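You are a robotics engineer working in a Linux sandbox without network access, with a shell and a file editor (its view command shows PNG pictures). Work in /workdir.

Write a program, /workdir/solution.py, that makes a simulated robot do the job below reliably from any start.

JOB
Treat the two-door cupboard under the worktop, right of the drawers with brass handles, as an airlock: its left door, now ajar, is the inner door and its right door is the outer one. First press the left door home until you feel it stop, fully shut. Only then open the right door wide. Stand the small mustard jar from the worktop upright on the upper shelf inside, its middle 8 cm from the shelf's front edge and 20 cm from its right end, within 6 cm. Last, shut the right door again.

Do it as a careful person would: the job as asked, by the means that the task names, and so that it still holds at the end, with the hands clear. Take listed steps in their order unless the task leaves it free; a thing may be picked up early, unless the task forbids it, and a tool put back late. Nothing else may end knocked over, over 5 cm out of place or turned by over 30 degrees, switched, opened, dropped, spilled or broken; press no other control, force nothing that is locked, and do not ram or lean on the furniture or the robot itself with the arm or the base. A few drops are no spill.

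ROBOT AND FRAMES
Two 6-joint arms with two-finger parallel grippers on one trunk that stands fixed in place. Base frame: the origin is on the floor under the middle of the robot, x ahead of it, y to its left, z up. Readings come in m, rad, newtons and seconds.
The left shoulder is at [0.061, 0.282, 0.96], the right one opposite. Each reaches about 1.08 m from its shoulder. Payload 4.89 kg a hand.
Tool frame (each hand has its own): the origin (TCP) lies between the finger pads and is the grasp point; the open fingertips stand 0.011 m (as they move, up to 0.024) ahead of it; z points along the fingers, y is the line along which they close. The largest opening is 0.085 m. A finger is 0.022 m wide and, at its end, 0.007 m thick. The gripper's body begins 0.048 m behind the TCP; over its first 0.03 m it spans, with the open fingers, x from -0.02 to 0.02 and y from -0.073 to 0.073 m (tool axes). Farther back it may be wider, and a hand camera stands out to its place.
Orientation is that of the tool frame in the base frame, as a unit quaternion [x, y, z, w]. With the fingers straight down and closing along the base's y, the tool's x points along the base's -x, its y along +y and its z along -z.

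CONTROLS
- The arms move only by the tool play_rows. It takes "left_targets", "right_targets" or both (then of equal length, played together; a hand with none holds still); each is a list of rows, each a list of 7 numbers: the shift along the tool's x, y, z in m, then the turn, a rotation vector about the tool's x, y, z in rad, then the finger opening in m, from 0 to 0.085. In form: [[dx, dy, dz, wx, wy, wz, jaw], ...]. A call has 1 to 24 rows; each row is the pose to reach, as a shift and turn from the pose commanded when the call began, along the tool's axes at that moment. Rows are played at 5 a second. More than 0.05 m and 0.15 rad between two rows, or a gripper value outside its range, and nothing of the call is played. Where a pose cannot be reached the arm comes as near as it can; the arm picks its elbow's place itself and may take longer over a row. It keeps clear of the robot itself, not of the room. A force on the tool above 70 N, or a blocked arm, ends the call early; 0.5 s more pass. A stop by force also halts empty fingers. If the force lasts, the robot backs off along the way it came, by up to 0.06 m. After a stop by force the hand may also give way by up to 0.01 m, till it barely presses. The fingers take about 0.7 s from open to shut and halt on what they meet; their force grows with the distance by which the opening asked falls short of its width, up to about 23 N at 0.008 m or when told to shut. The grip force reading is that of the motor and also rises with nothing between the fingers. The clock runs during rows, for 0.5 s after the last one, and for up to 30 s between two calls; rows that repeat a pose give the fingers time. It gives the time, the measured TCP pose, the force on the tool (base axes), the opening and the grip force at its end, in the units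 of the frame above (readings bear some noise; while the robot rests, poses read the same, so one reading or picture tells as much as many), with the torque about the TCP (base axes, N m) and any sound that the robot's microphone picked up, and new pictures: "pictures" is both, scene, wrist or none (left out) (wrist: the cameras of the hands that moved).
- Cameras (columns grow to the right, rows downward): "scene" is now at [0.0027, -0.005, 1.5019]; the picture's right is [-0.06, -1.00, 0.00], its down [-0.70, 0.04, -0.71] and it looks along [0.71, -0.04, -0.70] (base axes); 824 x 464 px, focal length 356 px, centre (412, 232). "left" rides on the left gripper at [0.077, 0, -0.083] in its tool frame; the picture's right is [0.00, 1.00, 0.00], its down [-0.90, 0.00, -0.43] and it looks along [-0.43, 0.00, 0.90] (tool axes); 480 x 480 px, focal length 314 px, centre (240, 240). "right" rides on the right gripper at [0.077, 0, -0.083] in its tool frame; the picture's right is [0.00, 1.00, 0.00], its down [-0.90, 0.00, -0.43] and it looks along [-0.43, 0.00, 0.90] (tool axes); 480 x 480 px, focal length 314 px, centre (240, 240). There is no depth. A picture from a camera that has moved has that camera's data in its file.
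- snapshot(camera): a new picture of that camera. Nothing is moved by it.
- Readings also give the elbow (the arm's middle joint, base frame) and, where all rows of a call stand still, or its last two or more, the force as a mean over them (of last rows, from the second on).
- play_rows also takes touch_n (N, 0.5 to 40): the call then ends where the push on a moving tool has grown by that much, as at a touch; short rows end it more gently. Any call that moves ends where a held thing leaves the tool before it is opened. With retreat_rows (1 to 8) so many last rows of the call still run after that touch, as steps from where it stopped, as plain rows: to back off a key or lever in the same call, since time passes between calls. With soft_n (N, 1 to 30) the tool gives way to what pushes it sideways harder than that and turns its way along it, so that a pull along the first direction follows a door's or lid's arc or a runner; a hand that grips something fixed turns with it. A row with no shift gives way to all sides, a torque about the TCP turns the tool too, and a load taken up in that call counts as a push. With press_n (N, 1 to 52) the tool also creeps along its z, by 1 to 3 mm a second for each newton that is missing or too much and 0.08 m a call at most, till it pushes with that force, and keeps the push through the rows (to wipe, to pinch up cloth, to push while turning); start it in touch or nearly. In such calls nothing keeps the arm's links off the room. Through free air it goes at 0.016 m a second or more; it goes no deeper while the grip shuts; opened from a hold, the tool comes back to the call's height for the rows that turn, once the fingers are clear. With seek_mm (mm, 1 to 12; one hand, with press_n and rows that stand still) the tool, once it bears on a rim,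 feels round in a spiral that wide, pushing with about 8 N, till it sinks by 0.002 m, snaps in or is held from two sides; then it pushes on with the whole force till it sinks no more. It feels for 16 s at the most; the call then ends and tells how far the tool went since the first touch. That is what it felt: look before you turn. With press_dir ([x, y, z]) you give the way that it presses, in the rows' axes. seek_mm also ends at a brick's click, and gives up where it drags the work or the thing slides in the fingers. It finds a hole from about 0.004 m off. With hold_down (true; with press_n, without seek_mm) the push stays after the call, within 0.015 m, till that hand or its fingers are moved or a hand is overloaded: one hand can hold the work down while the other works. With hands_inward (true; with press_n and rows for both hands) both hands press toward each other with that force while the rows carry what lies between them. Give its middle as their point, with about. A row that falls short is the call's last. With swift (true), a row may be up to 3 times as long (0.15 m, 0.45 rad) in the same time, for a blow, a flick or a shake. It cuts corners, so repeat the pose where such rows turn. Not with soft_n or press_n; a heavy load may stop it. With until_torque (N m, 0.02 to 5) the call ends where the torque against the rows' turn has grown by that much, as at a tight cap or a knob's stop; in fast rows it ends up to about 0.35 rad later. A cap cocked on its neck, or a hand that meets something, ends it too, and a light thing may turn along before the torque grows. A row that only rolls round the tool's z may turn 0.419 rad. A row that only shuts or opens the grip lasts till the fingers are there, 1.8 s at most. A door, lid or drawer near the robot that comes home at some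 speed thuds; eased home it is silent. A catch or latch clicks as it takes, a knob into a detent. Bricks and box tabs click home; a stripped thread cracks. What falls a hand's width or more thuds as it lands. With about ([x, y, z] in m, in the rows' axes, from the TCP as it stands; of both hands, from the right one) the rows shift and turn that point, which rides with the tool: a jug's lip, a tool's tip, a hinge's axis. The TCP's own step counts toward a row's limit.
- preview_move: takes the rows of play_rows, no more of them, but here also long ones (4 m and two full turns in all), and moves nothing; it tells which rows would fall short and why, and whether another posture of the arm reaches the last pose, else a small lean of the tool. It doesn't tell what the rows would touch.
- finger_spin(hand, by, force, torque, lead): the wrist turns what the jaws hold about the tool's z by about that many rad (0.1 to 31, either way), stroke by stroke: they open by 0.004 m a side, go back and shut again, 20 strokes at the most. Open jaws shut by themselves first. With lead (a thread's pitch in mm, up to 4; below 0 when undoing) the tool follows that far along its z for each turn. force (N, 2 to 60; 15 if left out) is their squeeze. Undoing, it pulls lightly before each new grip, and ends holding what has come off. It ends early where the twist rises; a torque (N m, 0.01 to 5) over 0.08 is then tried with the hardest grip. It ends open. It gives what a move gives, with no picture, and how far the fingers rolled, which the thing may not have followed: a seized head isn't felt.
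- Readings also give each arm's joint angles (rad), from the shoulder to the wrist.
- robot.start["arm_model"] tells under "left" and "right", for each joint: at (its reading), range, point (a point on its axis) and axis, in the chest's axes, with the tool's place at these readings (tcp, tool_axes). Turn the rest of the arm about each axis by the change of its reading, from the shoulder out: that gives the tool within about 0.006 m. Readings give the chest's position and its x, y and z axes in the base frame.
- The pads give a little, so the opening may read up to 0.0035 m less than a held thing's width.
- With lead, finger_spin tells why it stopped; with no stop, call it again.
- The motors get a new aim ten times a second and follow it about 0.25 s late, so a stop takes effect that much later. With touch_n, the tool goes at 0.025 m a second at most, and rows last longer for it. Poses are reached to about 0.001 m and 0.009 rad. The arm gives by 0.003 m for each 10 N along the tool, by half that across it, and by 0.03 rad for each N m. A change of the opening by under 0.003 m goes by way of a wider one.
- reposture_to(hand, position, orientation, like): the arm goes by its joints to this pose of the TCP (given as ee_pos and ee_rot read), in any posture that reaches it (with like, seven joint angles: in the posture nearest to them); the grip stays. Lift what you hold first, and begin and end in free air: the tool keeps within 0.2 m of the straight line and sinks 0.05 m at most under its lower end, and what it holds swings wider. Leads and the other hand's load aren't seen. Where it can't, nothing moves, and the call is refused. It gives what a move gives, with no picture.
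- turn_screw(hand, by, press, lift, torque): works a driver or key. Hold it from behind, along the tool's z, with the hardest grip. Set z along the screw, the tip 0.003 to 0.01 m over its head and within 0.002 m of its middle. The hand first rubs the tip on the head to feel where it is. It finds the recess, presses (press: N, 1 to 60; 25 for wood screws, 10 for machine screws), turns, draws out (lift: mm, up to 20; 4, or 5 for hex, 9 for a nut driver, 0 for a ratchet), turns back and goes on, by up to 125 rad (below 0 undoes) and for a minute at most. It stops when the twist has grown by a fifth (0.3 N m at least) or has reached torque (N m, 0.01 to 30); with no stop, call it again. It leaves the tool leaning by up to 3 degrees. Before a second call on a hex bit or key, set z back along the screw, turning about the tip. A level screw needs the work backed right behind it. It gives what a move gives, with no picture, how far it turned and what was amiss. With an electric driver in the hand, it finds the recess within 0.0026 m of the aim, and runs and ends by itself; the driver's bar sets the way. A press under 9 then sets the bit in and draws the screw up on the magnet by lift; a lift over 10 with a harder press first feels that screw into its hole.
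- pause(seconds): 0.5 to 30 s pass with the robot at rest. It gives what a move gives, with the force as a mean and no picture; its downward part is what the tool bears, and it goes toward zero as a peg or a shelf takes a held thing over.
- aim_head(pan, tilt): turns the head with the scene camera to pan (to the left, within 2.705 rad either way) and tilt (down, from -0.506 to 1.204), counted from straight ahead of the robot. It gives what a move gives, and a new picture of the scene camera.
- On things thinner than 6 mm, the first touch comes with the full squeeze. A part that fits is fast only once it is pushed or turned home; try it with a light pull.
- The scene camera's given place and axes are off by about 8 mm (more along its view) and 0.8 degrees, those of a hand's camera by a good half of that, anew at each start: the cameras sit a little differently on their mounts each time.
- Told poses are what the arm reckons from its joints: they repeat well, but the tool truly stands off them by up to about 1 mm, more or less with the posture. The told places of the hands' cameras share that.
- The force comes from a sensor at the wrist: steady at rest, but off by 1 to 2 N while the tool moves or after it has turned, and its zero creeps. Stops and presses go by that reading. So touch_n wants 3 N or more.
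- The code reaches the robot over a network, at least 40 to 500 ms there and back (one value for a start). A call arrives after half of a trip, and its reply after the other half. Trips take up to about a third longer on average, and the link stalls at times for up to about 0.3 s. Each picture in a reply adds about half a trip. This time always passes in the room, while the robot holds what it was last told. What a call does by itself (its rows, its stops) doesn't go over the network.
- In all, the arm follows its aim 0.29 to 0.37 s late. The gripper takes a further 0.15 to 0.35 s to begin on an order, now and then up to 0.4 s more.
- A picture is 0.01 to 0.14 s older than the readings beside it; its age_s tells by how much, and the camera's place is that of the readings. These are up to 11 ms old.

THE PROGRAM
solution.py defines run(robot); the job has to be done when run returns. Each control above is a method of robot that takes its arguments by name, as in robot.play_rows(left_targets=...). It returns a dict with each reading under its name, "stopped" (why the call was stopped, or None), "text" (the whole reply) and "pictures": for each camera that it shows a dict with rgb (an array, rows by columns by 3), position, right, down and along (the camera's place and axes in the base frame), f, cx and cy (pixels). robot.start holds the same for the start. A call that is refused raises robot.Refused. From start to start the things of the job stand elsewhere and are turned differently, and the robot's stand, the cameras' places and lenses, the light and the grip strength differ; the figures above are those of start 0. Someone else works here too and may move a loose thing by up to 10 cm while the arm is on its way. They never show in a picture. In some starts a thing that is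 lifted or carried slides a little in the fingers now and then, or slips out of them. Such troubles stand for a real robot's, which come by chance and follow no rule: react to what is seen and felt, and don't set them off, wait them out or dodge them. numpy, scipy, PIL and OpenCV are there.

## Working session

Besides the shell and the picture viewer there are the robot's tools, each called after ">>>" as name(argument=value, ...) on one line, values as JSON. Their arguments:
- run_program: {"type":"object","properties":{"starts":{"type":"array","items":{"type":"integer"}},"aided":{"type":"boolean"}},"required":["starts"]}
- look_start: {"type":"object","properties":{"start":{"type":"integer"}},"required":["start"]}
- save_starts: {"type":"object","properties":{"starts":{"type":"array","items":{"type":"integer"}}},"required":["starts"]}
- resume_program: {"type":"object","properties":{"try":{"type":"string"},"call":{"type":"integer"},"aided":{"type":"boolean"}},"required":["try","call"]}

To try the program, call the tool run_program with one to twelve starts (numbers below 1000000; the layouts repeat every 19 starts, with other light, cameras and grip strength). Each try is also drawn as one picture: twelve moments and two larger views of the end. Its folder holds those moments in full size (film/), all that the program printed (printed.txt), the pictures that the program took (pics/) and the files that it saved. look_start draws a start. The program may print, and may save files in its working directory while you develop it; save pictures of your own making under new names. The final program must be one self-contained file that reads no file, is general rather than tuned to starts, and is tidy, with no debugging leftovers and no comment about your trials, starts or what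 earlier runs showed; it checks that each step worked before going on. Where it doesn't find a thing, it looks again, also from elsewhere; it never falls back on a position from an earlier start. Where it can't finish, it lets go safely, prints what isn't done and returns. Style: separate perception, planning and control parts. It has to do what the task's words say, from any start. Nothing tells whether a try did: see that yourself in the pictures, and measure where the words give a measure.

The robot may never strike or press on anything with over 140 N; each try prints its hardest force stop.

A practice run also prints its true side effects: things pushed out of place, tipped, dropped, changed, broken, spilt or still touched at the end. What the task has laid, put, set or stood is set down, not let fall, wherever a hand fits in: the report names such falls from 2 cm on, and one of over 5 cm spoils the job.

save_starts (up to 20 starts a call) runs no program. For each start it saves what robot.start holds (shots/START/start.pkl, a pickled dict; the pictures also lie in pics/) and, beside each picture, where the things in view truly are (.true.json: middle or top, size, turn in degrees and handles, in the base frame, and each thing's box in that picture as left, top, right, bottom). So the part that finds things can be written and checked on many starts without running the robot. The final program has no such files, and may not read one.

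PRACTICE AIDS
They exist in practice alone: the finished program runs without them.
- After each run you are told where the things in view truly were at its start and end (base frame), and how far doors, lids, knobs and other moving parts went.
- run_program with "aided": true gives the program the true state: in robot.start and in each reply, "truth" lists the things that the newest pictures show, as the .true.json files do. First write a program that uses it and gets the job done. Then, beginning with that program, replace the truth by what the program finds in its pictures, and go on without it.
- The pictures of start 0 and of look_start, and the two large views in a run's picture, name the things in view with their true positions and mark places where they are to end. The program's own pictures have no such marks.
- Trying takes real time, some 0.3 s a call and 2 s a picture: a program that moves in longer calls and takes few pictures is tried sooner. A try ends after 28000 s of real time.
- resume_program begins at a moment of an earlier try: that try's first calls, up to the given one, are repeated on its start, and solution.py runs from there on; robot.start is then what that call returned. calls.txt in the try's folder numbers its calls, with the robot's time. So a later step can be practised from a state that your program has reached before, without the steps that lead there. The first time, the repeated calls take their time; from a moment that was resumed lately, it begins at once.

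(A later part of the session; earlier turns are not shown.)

```bash
cd /workdir/dev; cat p0_head.py p1_see.py
```

```text
"""Airlock cupboard: shut the left door, open the right one, shelve the mustard jar, shut it again.

The file has five parts: geometry, perception, planning, control and the job itself.
Lengths are in metres, angles in degrees, places in the base frame unless stated otherwise.
"""
from contextlib import suppress
from dataclasses import dataclass, replace
from itertools import product

import cv2
import numpy as np
from scipy.optimize import minimize
from scipy.spatial.transform import Rotation


class Setback(Exception):
    """A step did not work out."""


# --------------------------------------------------------------------------------------
# Geometry: the sizes of the furniture and the jar. Where they stand is found by looking.
# --------------------------------------------------------------------------------------

LEFT, RIGHT = 1, -1
UP = np.array([0.0, 0.0, 1.0])

WORKTOP_Z, WORKTOP_UNDERSIDE_Z, WORKTOP_OVERHANG = 0.9, 0.87, 0.02
DOOR_WIDTH, DOOR_THICKNESS, DOOR_BOTTOM_Z, DOOR_TOP_Z = 0.3985, 0.018, 0.156, 0.866
BAR_FROM_HINGE, BAR_STANDOFF, BAR_THICKNESS, BAR_BOTTOM_Z, BAR_TOP_Z = 0.352, 0.038, 0.012, 0.663, 0.831
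SIDE_WALL_THICKNESS, SHELF_THICKNESS = 0.019, 0.018
JAR_RADIUS, JAR_SHOULDER, JAR_HEIGHT, LID_RADIUS, LID_HEIGHT = 0.03, 0.058, 0.0885, 0.0244, 0.012

GOAL_FROM_FRONT, GOAL_FROM_RIGHT_END, GOAL_TOLERANCE = 0.08, 0.20, 0.06


def turn_about_z(angle):
    cos, sin = np.cos(np.radians(angle)), np.sin(np.radians(angle))
    return np.array([[cos, -sin, 0.0], [sin, cos, 0.0], [0.0, 0.0, 1.0]])


def tool_axes(yaw, pitch):
    """Tool frame whose fingers point to `yaw`, `pitch` below level, and close level."""
    cos, sin = np.cos(np.radians(pitch)), np.sin(np.radians(pitch))
    return turn_about_z(yaw) @ np.array([[-sin, 0.0, cos], [0.0, 1.0, 0.0], [-cos, 0.0, -sin]])


@dataclass(frozen=True)
class Pose:
    position: np.ndarray
    axes: np.ndarray

    def shifted(self, shift):
        return Pose(self.position + shift, self.axes)

    def backed(self, distance):
        return self.shifted(-distance * self.axes[:, 2])

    def at_height(self, z):
        return self.shifted((z - self.position[2]) * UP)

    def tipped(self, angle):
        """With the fingers pointing that much further down."""
        return Pose(self.position, self.axes @ Rotation.from_euler("y", angle, degrees=True).as_matrix())

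    def rolled(self, angle):
        return Pose(self.position, self.axes @ turn_about_z(angle))


@dataclass(frozen=True)
class Jar:
    """The place under its middle on the surface that bears it, and its axis from foot to lid."""
    place: np.ndarray
    axis: np.ndarray

    def upright(self):
        return self.axis[2] > 0.5

    def middle(self):
        return self.place + (JAR_HEIGHT / 2 if self.upright() else JAR_RADIUS) * UP


@dataclass(frozen=True)
class Cupboard:
    """Its frame lies on the floor under the doors' meeting edges: x inward, y to the left.

    Until it has been seen, the shelf is taken to be halfway up, just behind the doors.
    """
    x: float
    y: float
    yaw: float
    left_angle: float = 0.0
    right_angle: float = 0.0
    shelf_setback: float = 2 * DOOR_THICKNESS
    shelf_z: float = (DOOR_BOTTOM_Z + DOOR_TOP_Z) / 2

    def to_base(self, local):
        return np.asarray(local, float) @ turn_about_z(self.yaw).T + (self.x, self.y, 0.0)

    def to_local(self, point):
        return (np.asarray(point, float) - (self.x, self.y, 0.0)) @ turn_about_z(self.yaw)

    def moved(self, inward, leftward):
        x, y, _ = self.to_base((inward, leftward, 0.0))
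        return replace(self, x=x, y=y)

    def door_angle(self, side):
        return self.left_angle if side == LEFT else self.right_angle

    def swung(self, side, angle):
        return replace(self, **{"left_angle" if side == LEFT else "right_angle": angle})

    def door_heading(self, side):
        """The direction in which one pushes squarely on that door's face."""
        return self.yaw - side * self.door_angle(side)

    def door_frame(self, side):
        """Foot of the hinge, and axes: from the hinge along the door, out of its face, up."""
        inward, leftward, _ = turn_about_z(self.door_heading(side)).T
        return self.to_base((0.0, side * DOOR_WIDTH, 0.0)), np.array([-side * leftward, -inward, UP])

    def on_door(self, side, point):
        hinge, axes = self.door_frame(side)
        return hinge + np.asarray(point, float) @ axes

    def at_depth(self, pose, depth):
        """The pose moved squarely in or out, to that far behind the doors' faces."""
        return pose.shifted((depth - self.to_local(pose.position)[0]) * turn_about_z(self.yaw)[:, 0])

    def goal(self):
        """The place on the upper shelf where the jar is to stand."""
        return self.to_base((self.shelf_setback + GOAL_FROM_FRONT,
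                             SIDE_WALL_THICKNESS - DOOR_WIDTH + GOAL_FROM_RIGHT_END, self.shelf_z))


# --------------------------------------------------------------------------------------
# Perception: the cupboard and its shelf by their edges, the jar by its lid and its colour.
# --------------------------------------------------------------------------------------

LEAST_PAD_CONTRAST, LEAST_EDGE_SUPPORT, LEAST_JAR_LIKENESS, STANDING_ODDS = 0.3, 0.3, 0.2, 2.0
STANDING, LYING = [UP], [turn_about_z(heading)[:, 0] for heading in range(0, 360, 10)]


class View:
    """One picture with its camera."""

    def __init__(self, picture, correction=0.0):
        self.position = np.asarray(picture["position"], float) + correction
        self.axes = np.array([picture["right"], picture["down"], picture["along"]], float)
        self.focal, self.centre = picture["f"], np.array([picture["cx"], picture["cy"]]) - 0.5
        self.size = picture["rgb"].shape[1::-1]
        red, green, blue = cv2.split(cv2.GaussianBlur(np.asarray(picture["rgb"], np.float32), (0, 0), 0.8))
        self.light = np.log((red + green + blue) / 3 + 12.0)
        self.yellow = (np.minimum(red, green) - blue) / (green + blue + 16.0)
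        self._edges = {}

    def project(self, points):
        """Pixels of the points; those behind the camera land far outside the picture."""
        local = (points - self.position) @ self.axes.T
        depth = local[..., 2:]
        return np.where(depth > 0.02, self.centre + self.focal * local[..., :2] / np.maximum(depth, 0.02), -1e4)

    def shows(self, points):
        pixels = self.project(points)
        return ((pixels > 0) & (pixels < self.size)).all(axis=-1)

    def sample(self, image, points):
        """The image's values where an array of points (..., 3) appears; zero outside the picture."""
        pixels = self.project(points).reshape(-1, points.shape[-2], 2).astype(np.float32)
        values = [cv2.remap(image, pixels[first:first + 30000], None, cv2.INTER_LINEAR)
                  for first in range(0, len(pixels), 30000)]
        return np.concatenate(values).reshape(points.shape[:-1] + image.shape[2:])

    def edges(self, blur):
        """Edge directions as doubled angles, so that steps and thin lines of any contrast count alike."""
        if blur not in self._edges:
            gx, gy = cv2.Scharr(self.light, -1, 1, 0) / 32, cv2.Scharr(self.light, -1, 0, 1) / 32
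            field = np.dstack([gx * gx - gy * gy, 2 * gx * gy]) / (gx * gx + gy * gy + 0.025 ** 2)[..., None]
            self._edges[blur] = cv2.GaussianBlur(field, (0, 0), blur) * max(1.0, blur / 2.5)
        return self._edges[blur]


def grid(*axes):
    return np.stack(np.meshgrid(*axes, indexing="ij"), axis=-1).reshape(-1, len(axes))


def climb(score, start, steps):
    """The parameters near `start` with the highest score; `steps` gives their scales."""
    steps = np.asarray(steps, float)
    simplex = np.vstack([np.zeros(len(steps)), np.eye(len(steps))])
    result = minimize(lambda shift: -score(*(start + shift * steps)), simplex[0], method="Nelder-Mead",
                      options={"initial_simplex": simplex, "xatol": 0.03, "fatol": 1e-3})
    return start + result.x * steps


def camera_correction(view, tool):
    """How far a hand's camera sits from its told place (tool axes), by the open pads; and their contrast."""
    pad = np.array([(-0.011, 0.0425, -0.024), (-0.011, 0.0425, 0.006), (-0.007, 0.0425, 0.011),
                    (0.011, 0.0425, 0.011), (0.011, 0.0495, 0.011), (0.011, 0.0495, 0.006)])
    outward = {0: (0, -1, 0), 2: (0, -1, 0), 3: (0, 0, 1), 4: (0, 1, 0)}
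    rim = np.vstack([np.linspace(pad[i], pad[i + 1], 10)[1:-1] * (1, sign, 1) for i in outward for sign in (1, -1)])
    normals = np.vstack([np.tile(way, (8, 1)) * (1, sign, 1) for way in outward.values() for sign in (1, -1)])

    def contrast(shifts, width):
        def light(growth):
            return view.sample(view.light, tool.position + (rim + growth * normals - shifts[:, None]) @ tool.axes.T)

        return np.tanh(light(width) - light(-width)).mean(axis=1)

    shifts = grid(np.arange(-0.016, 0.016, 0.002), np.arange(-0.014, 0.014, 0.001), np.arange(-0.024, 0.024, 0.002))
    shift = shifts[contrast(shifts, 0.0012).argmax()]
    for width in (0.0008, 0.0004):
        shift = climb(lambda *shift: contrast(np.array([shift]), width)[0], shift, [0.001] * 3)
    return shift, contrast(shift[None], 0.001)[0]


def edge_support(views, segments, blur):
    """How well the pictures bear out each straight edge in an array (..., 2, 3): 0 for none, 1 for full."""
    share = np.linspace(0.03, 0.97, 14)[:, None]
    span = segments[..., 1:, :] - segments[..., :1, :]
    points = segments[..., :1, :] + share * span
    total = seen = 0.0
    for view in views:
        tx, ty = np.moveaxis(view.project(points + 0.01 * span) - view.project(points), -1, 0)
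        cosine, sine = np.moveaxis(view.sample(view.edges(blur), points), -1, 0)
        total += ((cosine * (ty * ty - tx * tx) - sine * 2 * tx * ty) / (tx * tx + ty * ty + 1e-9)).sum(axis=-1)
        seen += view.shows(points).sum(axis=-1)
    return total / np.maximum(seen, len(share) * len(views) / 2)


def worktop_edges(cupboard):
    return cupboard.to_base([[(-WORKTOP_OVERHANG, y, z), (-WORKTOP_OVERHANG, y + 0.4, z)]
                             for z in (WORKTOP_Z, WORKTOP_UNDERSIDE_Z) for y in (-0.6, -0.2, 0.2)])


def door_edges(cupboard, side):
    """Both sides of a door's bar, then the hinge side, free side, bottom and top of its face."""
    bar = [[(along, BAR_STANDOFF, BAR_BOTTOM_Z), (along, BAR_STANDOFF, BAR_TOP_Z)]
           for along in (BAR_FROM_HINGE - BAR_THICKNESS / 2, BAR_FROM_HINGE + BAR_THICKNESS / 2)]
    sides = [[(along, 0, DOOR_BOTTOM_Z), (along, 0, DOOR_TOP_Z)] for along in (0, DOOR_WIDTH)]
    ends = [[(0, 0, z), (DOOR_WIDTH, 0, z)] for z in (DOOR_BOTTOM_Z, DOOR_TOP_Z)]
    return cupboard.on_door(side, bar + sides + ends)


def cupboard_edges(cupboard):
    return np.vstack([worktop_edges(cupboard), door_edges(cupboard, LEFT), door_edges(cupboard, RIGHT)])


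def find_cupboard(views):
    """The pair of doors under the worktop whose left one is ajar, or None."""
    def support(states, edges, blur):
        return edge_support(views, np.array([edges(Cupboard(*state)) for state in states]), blur).mean(axis=1)

    def refined(state):
        for blur in (5, 3):
            state = climb(lambda *state: support([state], cupboard_edges, blur)[0], state, (0.01, 0.01, 1, 2))
        return state

    fronts = grid(np.arange(0.45, 1.1, 0.01), [0.15], np.arange(-20, 21, 2.0))
    found = []
    for x, y, yaw in fronts[np.argsort(-support(fronts, worktop_edges, 5))[:5]]:
        states = [(*Cupboard(x, y, yaw).to_base((0, along, 0))[:2], yaw, ajar)
                  for along, ajar in grid(np.arange(-0.4, 0.4, 0.015), np.arange(8, 48, 4))]
        found.append(refined(np.array(states[support(states, cupboard_edges, 5).argmax()])))
    scores = support(found, cupboard_edges, 3)
    return Cupboard(*found[scores.argmax()]) if scores.max() >= LEAST_EDGE_SUPPORT else None


def sharpen_cupboard(views, cupboard):
    """The cupboard's sideways place from a close look at its shut doors, or None if they don't show so."""
    def support(along):
        edges = np.array([door_edges(cupboard.moved(0.0, along), side)[[0, 1, 3]] for side in (LEFT, RIGHT)])
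        return edge_support(views, edges, 2).mean(axis=1)

    along = max(np.arange(-0.03, 0.03, 0.0005), key=lambda along: support(along).sum())
    return cupboard.moved(0.0, along) if support(along).min() >= LEAST_EDGE_SUPPORT else None


def find_door_angle(views, cupboard, side):
    """The angle at which that door best fits the pictures."""
    angles = np.arange(0.0, 112.0, 0.5)
    edges = np.array([np.delete(door_edges(cupboard.swung(side, angle), side), 2, axis=0) for angle in angles])
    return angles[edge_support(views, edges, 3).mean(axis=1).argmax()]


def find_shelf(views, cupboard):
    """The cupboard with the front edge of its upper shelf filled in, or None."""
    def support(places, blur):
        edges = [[[(setback, y, z - drop) for y in (-0.35, -0.08)] for drop in (0.0, SHELF_THICKNESS)]
                 for setback, z in places]
        return edge_support(views, cupboard.to_base(edges), blur).mean(axis=1)

    places = grid(np.arange(0.02, 0.12, 0.003), np.arange(0.4, 0.7, 0.003))
    setback, z = climb(lambda *place: support([place], 1.5)[0], places[support(places, 2).argmax()], (0.003, 0.003))
    if support([(setback, z)], 1.5)[0] < LEAST_EDGE_SUPPORT:
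        return None
    return replace(cupboard, shelf_setback=setback, shelf_z=z)


class JarSketch:
    """Points on and beside a jar with that axis as one camera sees it, for an array of places (n, 3).

    `facing` is 1 where the lid's end faces the camera and -1 where the foot's end does.
    """

    def __init__(self, view, places, axis):
        self.view, self.axis = view, axis
        self.feet = Jar(places, axis).middle()[:, None] - JAR_HEIGHT / 2 * axis
        sight = view.position - self.feet
        across = sight - (sight @ axis)[..., None] * axis
        self.distance = np.linalg.norm(across, axis=-1, keepdims=True) + 1e-6
        self.front = across / self.distance
        self.side = np.cross(axis, self.front)
        self.facing = np.where(sight @ axis > JAR_HEIGHT / 2, 1.0, -1.0)[..., None]

    def points(self, heights, radius, bearings):
        """Points at each height above the foot and each bearing from the camera's side."""
        height, bearing = grid(heights, np.radians(bearings)).T[..., None]
        return self.feet + height * self.axis + radius * (np.cos(bearing) * self.front + np.sin(bearing) * self.side)

    def flanks(self, heights, radius):
        """Points on the left and right outline of a cylinder about the jar's axis."""
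        height, sign = grid(heights, (-1, 1)).T[..., None]
        lean = np.minimum(radius / self.distance, 0.9)
        return self.feet + height * self.axis + radius * (lean * self.front + sign * np.sqrt(1 - lean ** 2) * self.side)

    def likeness(self):
        """0 to 1: a lid darker than all round it, on a jar whose near end is yellower than what is beside it."""
        view, lid_z, bearings = self.view, [JAR_HEIGHT - LID_HEIGHT / 2], (-50, -20, 20, 50)
        from_foot = self.facing < 0
        lid_points = self.points(lid_z, LID_RADIUS, (-55, -25, 0, 25, 55)) + from_foot * 0.004 * self.axis
        around_points = np.hstack([self.flanks(lid_z, LID_RADIUS + 0.008),
                                   self.points([JAR_HEIGHT + 0.009], self.facing * LID_RADIUS, [180])])
        end_points = np.where(from_foot, self.points((0.002, 0.005), JAR_RADIUS / 2, bearings),
                              self.points((JAR_SHOULDER - 0.004, JAR_SHOULDER), JAR_RADIUS, bearings))
        beside_points = self.flanks([JAR_SHOULDER], JAR_RADIUS + 0.01) - from_foot * JAR_SHOULDER * self.axis

        def mean(image, points):
            return view.sample(image, points).mean(axis=1, keepdims=True)

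        def excess(difference, scale):
            return np.tanh(np.maximum(difference, 0) / scale).mean(axis=1)

        lid = mean(view.light, lid_points)
        return (excess(view.sample(view.light, around_points) - lid, 0.5)
                * excess(mean(view.light, end_points) - lid, 0.3)
                * excess(mean(view.yellow, end_points) - view.sample(view.yellow, beside_points), 0.2)
                * view.shows(lid_points).all(axis=1))

    def lid_outline(self, width):
        """0 to 1: how sharply the picture brightens beside the lid and past its rim."""
        middle = JAR_HEIGHT - LID_HEIGHT / 2

        def outline(growth):
            rim = self.points([middle], LID_RADIUS + growth, (-60, -30, 0, 30, 60))
            return self.view.sample(self.view.light, np.hstack([
                self.flanks(middle + np.linspace(-0.004, 0.004, 7), LID_RADIUS + growth),
                rim - self.facing * (LID_HEIGHT / 2 + growth) * self.axis]))

        return np.tanh(outline(width) - outline(-width)).mean(axis=1)

    def body_outline(self, width):
        """0 to 1: how much the colour changes across the body's flanks and round its foot."""
        def outline(growth):
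            return np.hstack([self.flanks(np.linspace(0.006, JAR_SHOULDER, 5), JAR_RADIUS + growth),
                              self.points([0.002 - growth], self.facing * (JAR_RADIUS + growth), (-50, -20, 20, 50))])

        light, yellow = (self.view.sample(image, outline(width)) - self.view.sample(image, outline(-width))
                         for image in (self.view.light, self.view.yellow))
        return np.tanh(2 * np.abs(light) + 4 * np.abs(yellow)).mean(axis=1)


def fit_jar(view, places, axis):
    """The best match for a jar with that axis near one of the places: its likeness, its outline, the jar."""
    place = places[JarSketch(view, places, axis).likeness().argmax()]
    width = max(1.5 * np.linalg.norm(Jar(place, axis).middle() - view.position) / view.focal, 0.0005)
    for reach, step in ((0.03, 0.0015), (0.003, 0.0003)):
        near = places_around(place, reach, step)
        sketch = JarSketch(view, near, axis)
        place = near[(sketch.lid_outline(width) * sketch.likeness() ** 0.2).argmax()]
    sketch = JarSketch(view, place[None], axis)
    return sketch.likeness()[0], sketch.lid_outline(width)[0] * sketch.body_outline(2 * width)[0], Jar(place, axis)


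def find_jar(view, places, axes):
    """The jar with one of these axes, near one of these places on a level surface; or None."""
    fits = [fit_jar(view, places, axis) for axis in axes]
    scores = [likeness * outline * (STANDING_ODDS if jar.upright() else 1.0) for likeness, outline, jar in fits]
    likeness, _, jar = fits[np.argmax(scores)]
    return jar if likeness >= LEAST_JAR_LIKENESS else None


def worktop_places(cupboard):
    return cupboard.to_base(grid(np.arange(0.0, 0.42, 0.005), np.arange(-0.45, 0.65, 0.005), [WORKTOP_Z]))


def shelf_places(cupboard):
    return cupboard.to_base(grid(np.arange(0.03, 0.35, 0.004), np.arange(-0.37, 0.05, 0.004), [cupboard.shelf_z]))


def places_around(place, reach=0.13, step=0.003):
    return place + grid(np.arange(-reach, reach, step), np.arange(-reach, reach, step), [0.0])
```

```bash
cd /workdir/dev; cat p2_plan.py p3_ctrl.py
```

```text
# --------------------------------------------------------------------------------------
# Planning: tool paths, and the lean of the tool that keeps the whole arm clear.
# --------------------------------------------------------------------------------------

AMPLE_CLEARANCE, LEAST_CLEARANCE = 0.035, 0.005
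LEAST_ELBOW_BEND = 0.2
WRIST_TO_TCP = 0.242
ROBOT_TABLE = ((-0.12, -0.57, 0.0), (0.165, 0.57, 0.8))
HEAD_MAST = ((-0.07, -0.04, 0.8), (0.01, 0.04, 1.55))

HANDLE_ANGLE, WIDE_ANGLE, HANDOVER_ANGLE, NEARLY_SHUT_ANGLE = 42.0, 98.0, 36.0, 4.0
PUSH_FROM_HINGE, EDGE_FROM_HINGE = 0.25, 0.28
TRANSIT_Z, TRANSIT_DEPTH, BRINK_DEPTH = 1.02, -0.11, 0.08
GRASP_HEIGHT, GRASP_PITCH, GRASP_RUN_UP = 0.048, 40.0, 0.09
WORKTOP_LIFT, SHELF_LIFT = 0.035, 0.045


class ArmModel:
    """Kinematics of one arm from the robot's own description, and its bulk as a set of balls."""

    def __init__(self, start, side):
        model = start["arm_model"][side]
        chest, chest_axes = np.array(start["chest position"]), np.array(start["chest axes"])
        self.home = np.array(model["at"])
        self.limits = np.array(model["range"]).T
        self.points = chest + np.array(model["point"]) @ chest_axes
        self.axes = np.array(model["axis"]) @ chest_axes
        self.tool = Pose(chest + np.array(model["tcp"]) @ chest_axes,
                         (np.array(model["tool_axes"]) @ chest_axes).T)

    def forward(self, joints):
        """The tool's pose, and a point on each joint's axis with that axis."""
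        turns = Rotation.from_rotvec(self.axes * (joints - self.home)[:, None]).as_matrix()
        turn, shift, points, axes = np.eye(3), np.zeros(3), [], []
        for point, axis, step in zip(self.points, self.axes, turns):
            points.append(turn @ point + shift)
            axes.append(turn @ axis)
            shift = shift + turn @ (point - step @ point)
            turn = turn @ step
        return Pose(turn @ self.tool.position + shift, turn @ self.tool.axes), np.array(points), np.array(axes)

    def inverse(self, pose, joints):
        """Joint angles for the pose, reached smoothly from `joints`; None if out of reach."""
        for _ in range(40):
            tool, points, axes = self.forward(joints)
            twist = Rotation.from_matrix(pose.axes @ tool.axes.T).as_rotvec()
            error = np.r_[pose.position - tool.position, 0.3 * twist]
            if np.linalg.norm(error) < 3e-4:
                return joints if joints[3] >= LEAST_ELBOW_BEND else None
            jacobian = np.vstack([np.cross(axes, tool.position - points).T, 0.3 * axes.T])
            step = jacobian.T @ np.linalg.solve(jacobian @ jacobian.T + 1e-4 * np.eye(6), error)
            joints = np.clip(joints + step * min(1.0, 0.3 / np.abs(step).max()), *self.limits)
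        return None

    def bulk(self, joints):
        """Rows of x, y, z, radius for the base with the upper arm, the forearm, and the wrist."""
        tool, points, _ = self.forward(joints)
        base, shoulder, _, elbow, forearm_end, wrist_bend, _ = points
        across = (shoulder - base) / np.linalg.norm(shoulder - base)
        upper_end = elbow + across * ((shoulder - elbow) @ across)
        wrist = tool.backed(WRIST_TO_TCP).position

        def balls(*links):
            return np.vstack([np.linspace((*a, radius), (*b, radius), 10) for a, b, radius in links])

        return (balls((base - 0.16 * UP, base, 0.065), (base, shoulder + 0.02 * across, 0.062),
                      (shoulder, upper_end, 0.055)),
                balls((upper_end, elbow, 0.062), (elbow, forearm_end, 0.045)),
                balls((forearm_end - 0.015 * across, wrist_bend, 0.043), (wrist_bend, wrist, 0.043),
                      (tool.backed(WRIST_TO_TCP + 0.02).position, tool.backed(0.09).position, 0.043)))


def box_gap(points, low, high):
    return np.linalg.norm(np.maximum(np.maximum(low - points, points - high), 0.0), axis=1)


def clearance(model, joints, cupboard):
    """The least gap between the arm (without its fingers) and the furniture or the robot."""
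    upper, forearm, wrist = model.bulk(joints)
    balls = np.vstack([forearm, wrist])
    centres, local = balls[:, :3], cupboard.to_local(balls[:, :3])
    inside = DOOR_WIDTH - SIDE_WALL_THICKNESS
    furniture = [((-WORKTOP_OVERHANG, -3, WORKTOP_UNDERSIDE_Z), (1, 3, WORKTOP_Z)),
                 ((0, -3, 0), (1, -inside, WORKTOP_Z)), ((0, inside, 0), (1, 3, WORKTOP_Z)),
                 ((cupboard.shelf_setback, -3, 0), (1, 3, cupboard.shelf_z))]
    door = [((0, -DOOR_THICKNESS, DOOR_BOTTOM_Z), (DOOR_WIDTH, 0, DOOR_TOP_Z)),
            ((BAR_FROM_HINGE - BAR_THICKNESS / 2, 0, BAR_BOTTOM_Z),
             (BAR_FROM_HINGE + BAR_THICKNESS / 2, BAR_STANDOFF + BAR_THICKNESS / 2, BAR_TOP_Z))]
    gaps = [box_gap(centres, *box) for box in (ROBOT_TABLE, HEAD_MAST)]
    gaps += [box_gap(local, *box) for box in furniture]
    for side in (LEFT, RIGHT):
        hinge, axes = cupboard.door_frame(side)
        gaps += [box_gap((centres - hinge) @ axes.T, *box) for box in door]
    own = np.linalg.norm(wrist[:, None, :3] - upper[:, :3], axis=2) - wrist[:, 3:] - upper[:, 3]
    return min((np.min(gaps, axis=0) - balls[:, 3]).min(), own.min())


def choose(model, options, key_moments, purpose):
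    """The first option that leaves ample room at all its (pose, cupboard) moments, else the roomiest."""
    best, best_room = None, LEAST_CLEARANCE
    for option in options:
        joints, room = model.home, np.inf
        for pose, cupboard in key_moments(*option):
            joints = model.inverse(pose, joints)
            room = -np.inf if joints is None else min(room, clearance(model, joints, cupboard))
            if room <= best_room:
                break
        if room > best_room:
            best, best_room = option, room
        if best_room >= AMPLE_CLEARANCE:
            break
    if best is None:
        raise Setback(f"the arm has no clear way to {purpose}")
    return best


def sweep(first, last, step=2.0):
    """Door angles from one to the other in small steps."""
    return np.linspace(first, last, int(abs(last - first) / step) + 2)


def fingertip_lead(axes, heading):
    """How far the shut fingertips stand ahead of the TCP in the given level direction."""
    x, y, z = turn_about_z(heading)[:, 0] @ axes
    return 0.011 * abs(x) + 0.007 * abs(y) + 0.024 * z


def plan_push(model, cupboard, side):
    """A function from door angle and gap to the pose of shut fingertips before that door's face."""
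    def pose(angle, gap, z, pitch, skew):
        state = cupboard.swung(side, angle)
        heading = state.door_heading(side)
        axes = tool_axes(heading + skew, pitch)
        return Pose(state.on_door(side, (PUSH_FROM_HINGE, gap + fingertip_lead(axes, heading), z)), axes)

    def key_moments(*lean):
        ajar, shut = cupboard.door_angle(side), cupboard.swung(side, 0.0)
        ready = pose(ajar, 0.04, *lean)
        return [(ready.at_height(TRANSIT_Z), cupboard), (ready.at_height(0.86), cupboard), (ready, cupboard),
                (pose(ajar / 2, 0.0, *lean), cupboard.swung(side, ajar / 2)),
                (pose(0.0, 0.0, *lean), shut), (pose(0.0, 0.08, *lean), shut)]

    options = [(z, pitch, skew) for skew in (0, 20, -20, 35) for z, pitch in ((0.75, 42), (0.71, 50), (0.68, 57))]
    lean = choose(model, options, key_moments, "push the door")
    return lambda angle, gap=0.0: pose(angle, gap, *lean)


def plan_pull(model, cupboard):
    """A function from the right door's angle to the pose that holds its handle."""
    def pose(angle, z, pitch, skew):
        state = cupboard.swung(RIGHT, angle)
        return Pose(state.on_door(RIGHT, (BAR_FROM_HINGE, BAR_STANDOFF, z)),
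                    tool_axes(state.door_heading(RIGHT) + skew, pitch))

    def key_moments(*lean):
        ready = pose(0.0, *lean).backed(0.1)
        pulled = cupboard.swung(RIGHT, HANDLE_ANGLE)
        return ([(ready.at_height(TRANSIT_Z), cupboard), (ready, cupboard)]
                + [(pose(angle, *lean), cupboard.swung(RIGHT, angle)) for angle in sweep(0, HANDLE_ANGLE, 20)]
                + [(pose(HANDLE_ANGLE, *lean).backed(0.06), pulled)])

    options = [(z, pitch, skew) for skew in (0, 10, 20) for z, pitch in ((0.748, 42), (0.738, 48), (0.752, 48))]
    lean = choose(model, options, key_moments, "pull the handle")
    return lambda angle: pose(angle, *lean)


def edge_pose(cupboard, angle):
    """Fingers straight down astride the right door's top edge, with the door at that angle."""
    state = cupboard.swung(RIGHT, angle)
    return Pose(state.on_door(RIGHT, (EDGE_FROM_HINGE, -DOOR_THICKNESS / 2, DOOR_TOP_Z - 0.018)),
                tool_axes(state.door_heading(RIGHT) - 90.0, 90.0))


def plan_looks_at_doors(cupboard):
    """Poses from which the right hand's camera sees both handles."""
    return [Pose(cupboard.to_base((-0.2, sideways, WORKTOP_Z)), tool_axes(cupboard.yaw + 10, 55))
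            for sideways in (-0.02, -0.09)]


def plan_looks_inside(cupboard, before):
    """Poses in front of the opening from which the left hand's camera sees the shelf."""
    return [Pose(before.at_height(0.82).position, tool_axes(cupboard.yaw - 5, 68)),
            before.at_height(0.62), before.at_height(0.72).tipped(10)]


def plan_close_look(model, cupboard, jar):
    """A pose from which the hand's camera looks steeply down on the jar."""
    def pose(back, height, pitch):
        return Pose(jar.place + turn_about_z(cupboard.yaw) @ (-back, 0.0, height), tool_axes(cupboard.yaw, pitch))

    options = [(0.1, 0.17, 68), (0.12, 0.15, 58), (0.13, 0.13, 50), (0.12, 0.11, 40)]
    return pose(*choose(model, options, lambda *option: [(pose(*option), cupboard)], "look at the jar"))


def holding_pose(place, heading):
    """Fingers round the body of the jar standing at that place."""
    return Pose(place + turn_about_z(heading) @ (-0.003, 0.0, GRASP_HEIGHT), tool_axes(heading, GRASP_PITCH))


def plan_grasp(model, cupboard, jar):
    """The pose that holds the standing jar from the front."""
    def key_moments(heading):
        grasp = holding_pose(jar.place, heading)
        return [(pose, cupboard) for pose in (grasp.backed(GRASP_RUN_UP), grasp, grasp.shifted(WORKTOP_LIFT * UP))]

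    options = [(cupboard.yaw + skew,) for skew in (0, -10, 10, -20, -30)]
    return holding_pose(jar.place, *choose(model, options, key_moments, "grasp the jar"))


def plan_turning(model, cupboard, jar, from_lid):
    """For a lying jar: the way to it, the pose that holds it, the way that turns it, the pose clear of it.

    The fingers come from one end at 45 degrees, with the camera on top. From the lid's end, half a roll
    of the wrist stands the jar up. From the foot's end it is only laid round, to bring its lid within reach.
    """
    forward = -jar.axis if from_lid else jar.axis
    first_yaw = np.degrees(np.arctan2(forward[1], forward[0]))
    shares = np.linspace(0.0, 1.0, 7)

    def ways(lean, last_yaw, roll):
        def axes(share):
            leaning = Rotation.from_rotvec((1 - share) * lean * jar.axis, degrees=True).as_matrix()
            rolling = turn_about_z((1 - share) * roll if from_lid else roll)
            return leaning @ tool_axes(first_yaw + share * (last_yaw - first_yaw), 45.0) @ rolling

        grasp = Pose(jar.middle(), axes(0.0)).backed(0.011)
        ready, lifted = grasp.backed(GRASP_RUN_UP), grasp.at_height(WORKTOP_Z + GRASP_HEIGHT + WORKTOP_LIFT)
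        approach = [ready.at_height(TRANSIT_Z).rolled((share - 1) * roll) for share in shares] + [ready]
        shift = cupboard.at_depth(lifted, BRINK_DEPTH).position - lifted.position
        turning = [Pose(lifted.position + share * shift, axes(share)) for share in shares]
        return approach, grasp, turning, turning[-1].at_height(TRANSIT_Z + 0.02)

    def key_moments(*option):
        approach, grasp, turning, clear = ways(*option)
        return [(pose, cupboard) for pose in (*approach, grasp, *turning, clear)]

    last_yaws = (first_yaw / 2, 0.0) if from_lid else (-125, 125, -110, 110, -90, 90, -60, 60)
    return ways(*choose(model, product((0, 10, -10, 20, -20), last_yaws, (180, -180)), key_moments, "turn the jar"))


def plan_shelving(model, cupboard):
    """The poses before the opening, over the goal and on it; a far goal is met a little short."""
    def poses(short, skew):
        down = holding_pose(cupboard.goal() - short * turn_about_z(cupboard.yaw)[:, 0], cupboard.yaw + skew)
        over = down.shifted(SHELF_LIFT * UP)
        return cupboard.at_depth(over, TRANSIT_DEPTH), over, down

    def key_moments(*option):
        before, over, down = poses(*option)
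        return [(pose, cupboard) for pose in (before.at_height(TRANSIT_Z), before.at_height(0.8), before,
                                              over, down, down.shifted(-0.008 * UP))]

    options = product((0.0, 0.01, 0.02, 0.03), (10, 5, 0, -5, -10))
    return poses(*choose(model, options, key_moments, "reach the shelf"))


def way_out(cupboard, pose):
    """From wherever the hand works: out from under the worktop, then up."""
    if pose.position[2] < WORKTOP_Z and cupboard.to_local(pose.position)[0] > TRANSIT_DEPTH:
        pose = cupboard.at_depth(pose, TRANSIT_DEPTH)
    return pose, pose.at_height(max(pose.position[2], TRANSIT_Z))


def way_to_support(cupboard, pose):
    """Takes a held jar from over the floor to over the worktop; over a surface, it stays."""
    depth, z = cupboard.to_local(pose.position)[[0, 2]]
    if depth > (0.01 if z > WORKTOP_Z else cupboard.shelf_setback + JAR_RADIUS):
        return [pose]
    out, up = way_out(cupboard, pose)
    over = cupboard.at_depth(up, BRINK_DEPTH)
    return [out, up, over, over.at_height(WORKTOP_Z + GRASP_HEIGHT + SHELF_LIFT)]


# --------------------------------------------------------------------------------------
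# Control: one hand's moves, grips and pictures, and its handling of the jar.
# --------------------------------------------------------------------------------------

OPEN, SHUT = 0.085, 0.0
ROWS_PER_CALL, TURN_PER_ROW = 24, 0.11
JAR_GRIP, CARRY_STEP = 2 * JAR_RADIUS - 0.002, 0.012


class Hand:
    def __init__(self, robot, side):
        self.robot, self.side = robot, side
        self.model = ArmModel(robot.start, side)
        self.camera_shift, self.pad_contrast = np.zeros(3), LEAST_PAD_CONTRAST
        self._take(robot.start)
        self.jaw = min(self.opening, OPEN)

    def _take(self, reply):
        self.pose = Pose(np.array(reply[f"{self.side}_ee_pos"]),
                         Rotation.from_quat(reply[f"{self.side}_ee_rot"]).as_matrix())
        self.opening = reply[f"{self.side}_opening"]
        self.joints = np.array(reply[f"{self.side}_joint angles"])
        self.stopped = reply.get("stopped")

    def _play(self, poses, **feel):
        here = self.pose
        rows = [[*(here.axes.T @ (pose.position - here.position)).tolist(),
                 *Rotation.from_matrix(here.axes.T @ pose.axes).as_rotvec().tolist(), self.jaw] for pose in poses]
        self._take(self.robot.play_rows(**{f"{self.side}_targets": rows}, **feel))

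    def move(self, way, step=0.04, **feel):
        """Goes through the poses in straight lines. Tells whether it got through unstopped."""
        poses, last = [], self.pose
        for pose in way:
            shift = pose.position - last.position
            turn = Rotation.from_matrix(last.axes.T @ pose.axes).as_rotvec()
            count = int(max(np.linalg.norm(shift) / step, np.linalg.norm(turn) / TURN_PER_ROW)) + 1
            poses += [Pose(last.position + share * shift, last.axes @ Rotation.from_rotvec(share * turn).as_matrix())
                      for share in np.arange(1, count + 1) / count]
            last = pose
        for first in range(0, len(poses), ROWS_PER_CALL):
            self._play(poses[first:first + ROWS_PER_CALL], **feel)
            if self.stopped:
                return False
        return True

    def distance_to(self, pose):
        return np.linalg.norm(pose.position - self.pose.position)

    def travel(self, *way, jaw=None, step=0.04):
        """A move through free air, which has to arrive."""
        self.jaw = self.jaw if jaw is None else jaw
        if not self.move(way, step) or self.distance_to(way[-1]) > 0.015:
            raise Setback(f"the {self.side} hand did not arrive ({self.stopped or 'out of reach'})")

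    def feel_towards(self, *way, force, step=0.005):
        """A slow move that ends at a touch, the more gently the shorter its steps. Tells whether it was stopped."""
        return not self.move(way, step, touch_n=force)

    def set_jaw(self, jaw, **feel):
        """Opens or shuts the fingers on the spot."""
        self.jaw = jaw
        self._play([self.pose] * (6 if feel else 1), **feel)

    def unwind(self):
        """Rolls the tool back until the arm's last joint is within a quarter turn of where it began."""
        sense = self.model.axes[-1] @ self.model.tool.axes[:, 2]
        wound = sense * np.degrees(self.joints[-1] - self.model.home[-1])
        if abs(wound) > 90.0:
            self.travel(self.pose.rolled(np.copysign(90.0, wound) - wound))

    def holds(self, width, tolerance=0.004):
        return self.jaw == SHUT and abs(self.opening - width) < tolerance

    def look(self):
        """A picture from the hand's camera, whose place is corrected by its best sight of the open pads."""
        picture = self.robot.snapshot(camera=self.side)["pictures"][self.side]
        if self.opening > OPEN - 0.001:
            shift, contrast = camera_correction(View(picture), self.pose)
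            if contrast > self.pad_contrast:
                self.camera_shift, self.pad_contrast = shift, contrast
        return View(picture, self.pose.axes @ self.camera_shift)


def approach_jar(hand, jar, *way):
    """Goes to just before the jar and looks once more. Gives its offset from where it was expected."""
    hand.travel(*way, jaw=OPEN)
    seen = find_jar(hand.look(), places_around(jar.place), [jar.axis])
    if seen is None or np.linalg.norm(seen.place - jar.place) > 0.03:
        raise Setback("the jar is no longer where it was seen")
    return seen.place - jar.place


def check_grip(hand):
    if not hand.holds(JAR_GRIP):
        raise Setback("the jar is not held by its body")


def grip_jar(hand, grasp):
    if hand.feel_towards(grasp.backed(0.075), grasp, force=5):
        raise Setback("the fingers met something on their way round the jar")
    hand.set_jaw(SHUT)
    check_grip(hand)


def carry(hand, *way):
    """Moves the held jar gently, low over the surface."""
    hand.travel(*way, step=CARRY_STEP)
    check_grip(hand)


def set_down(hand):
    """Lowers the held jar until it is felt to rest, and lets go."""
    if not hand.feel_towards(hand.pose.shifted(-(SHELF_LIFT + 0.02) * UP), force=4, step=0.003):
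        raise Setback("the jar was not felt to come down on anything")
    hand.set_jaw(OPEN)
```

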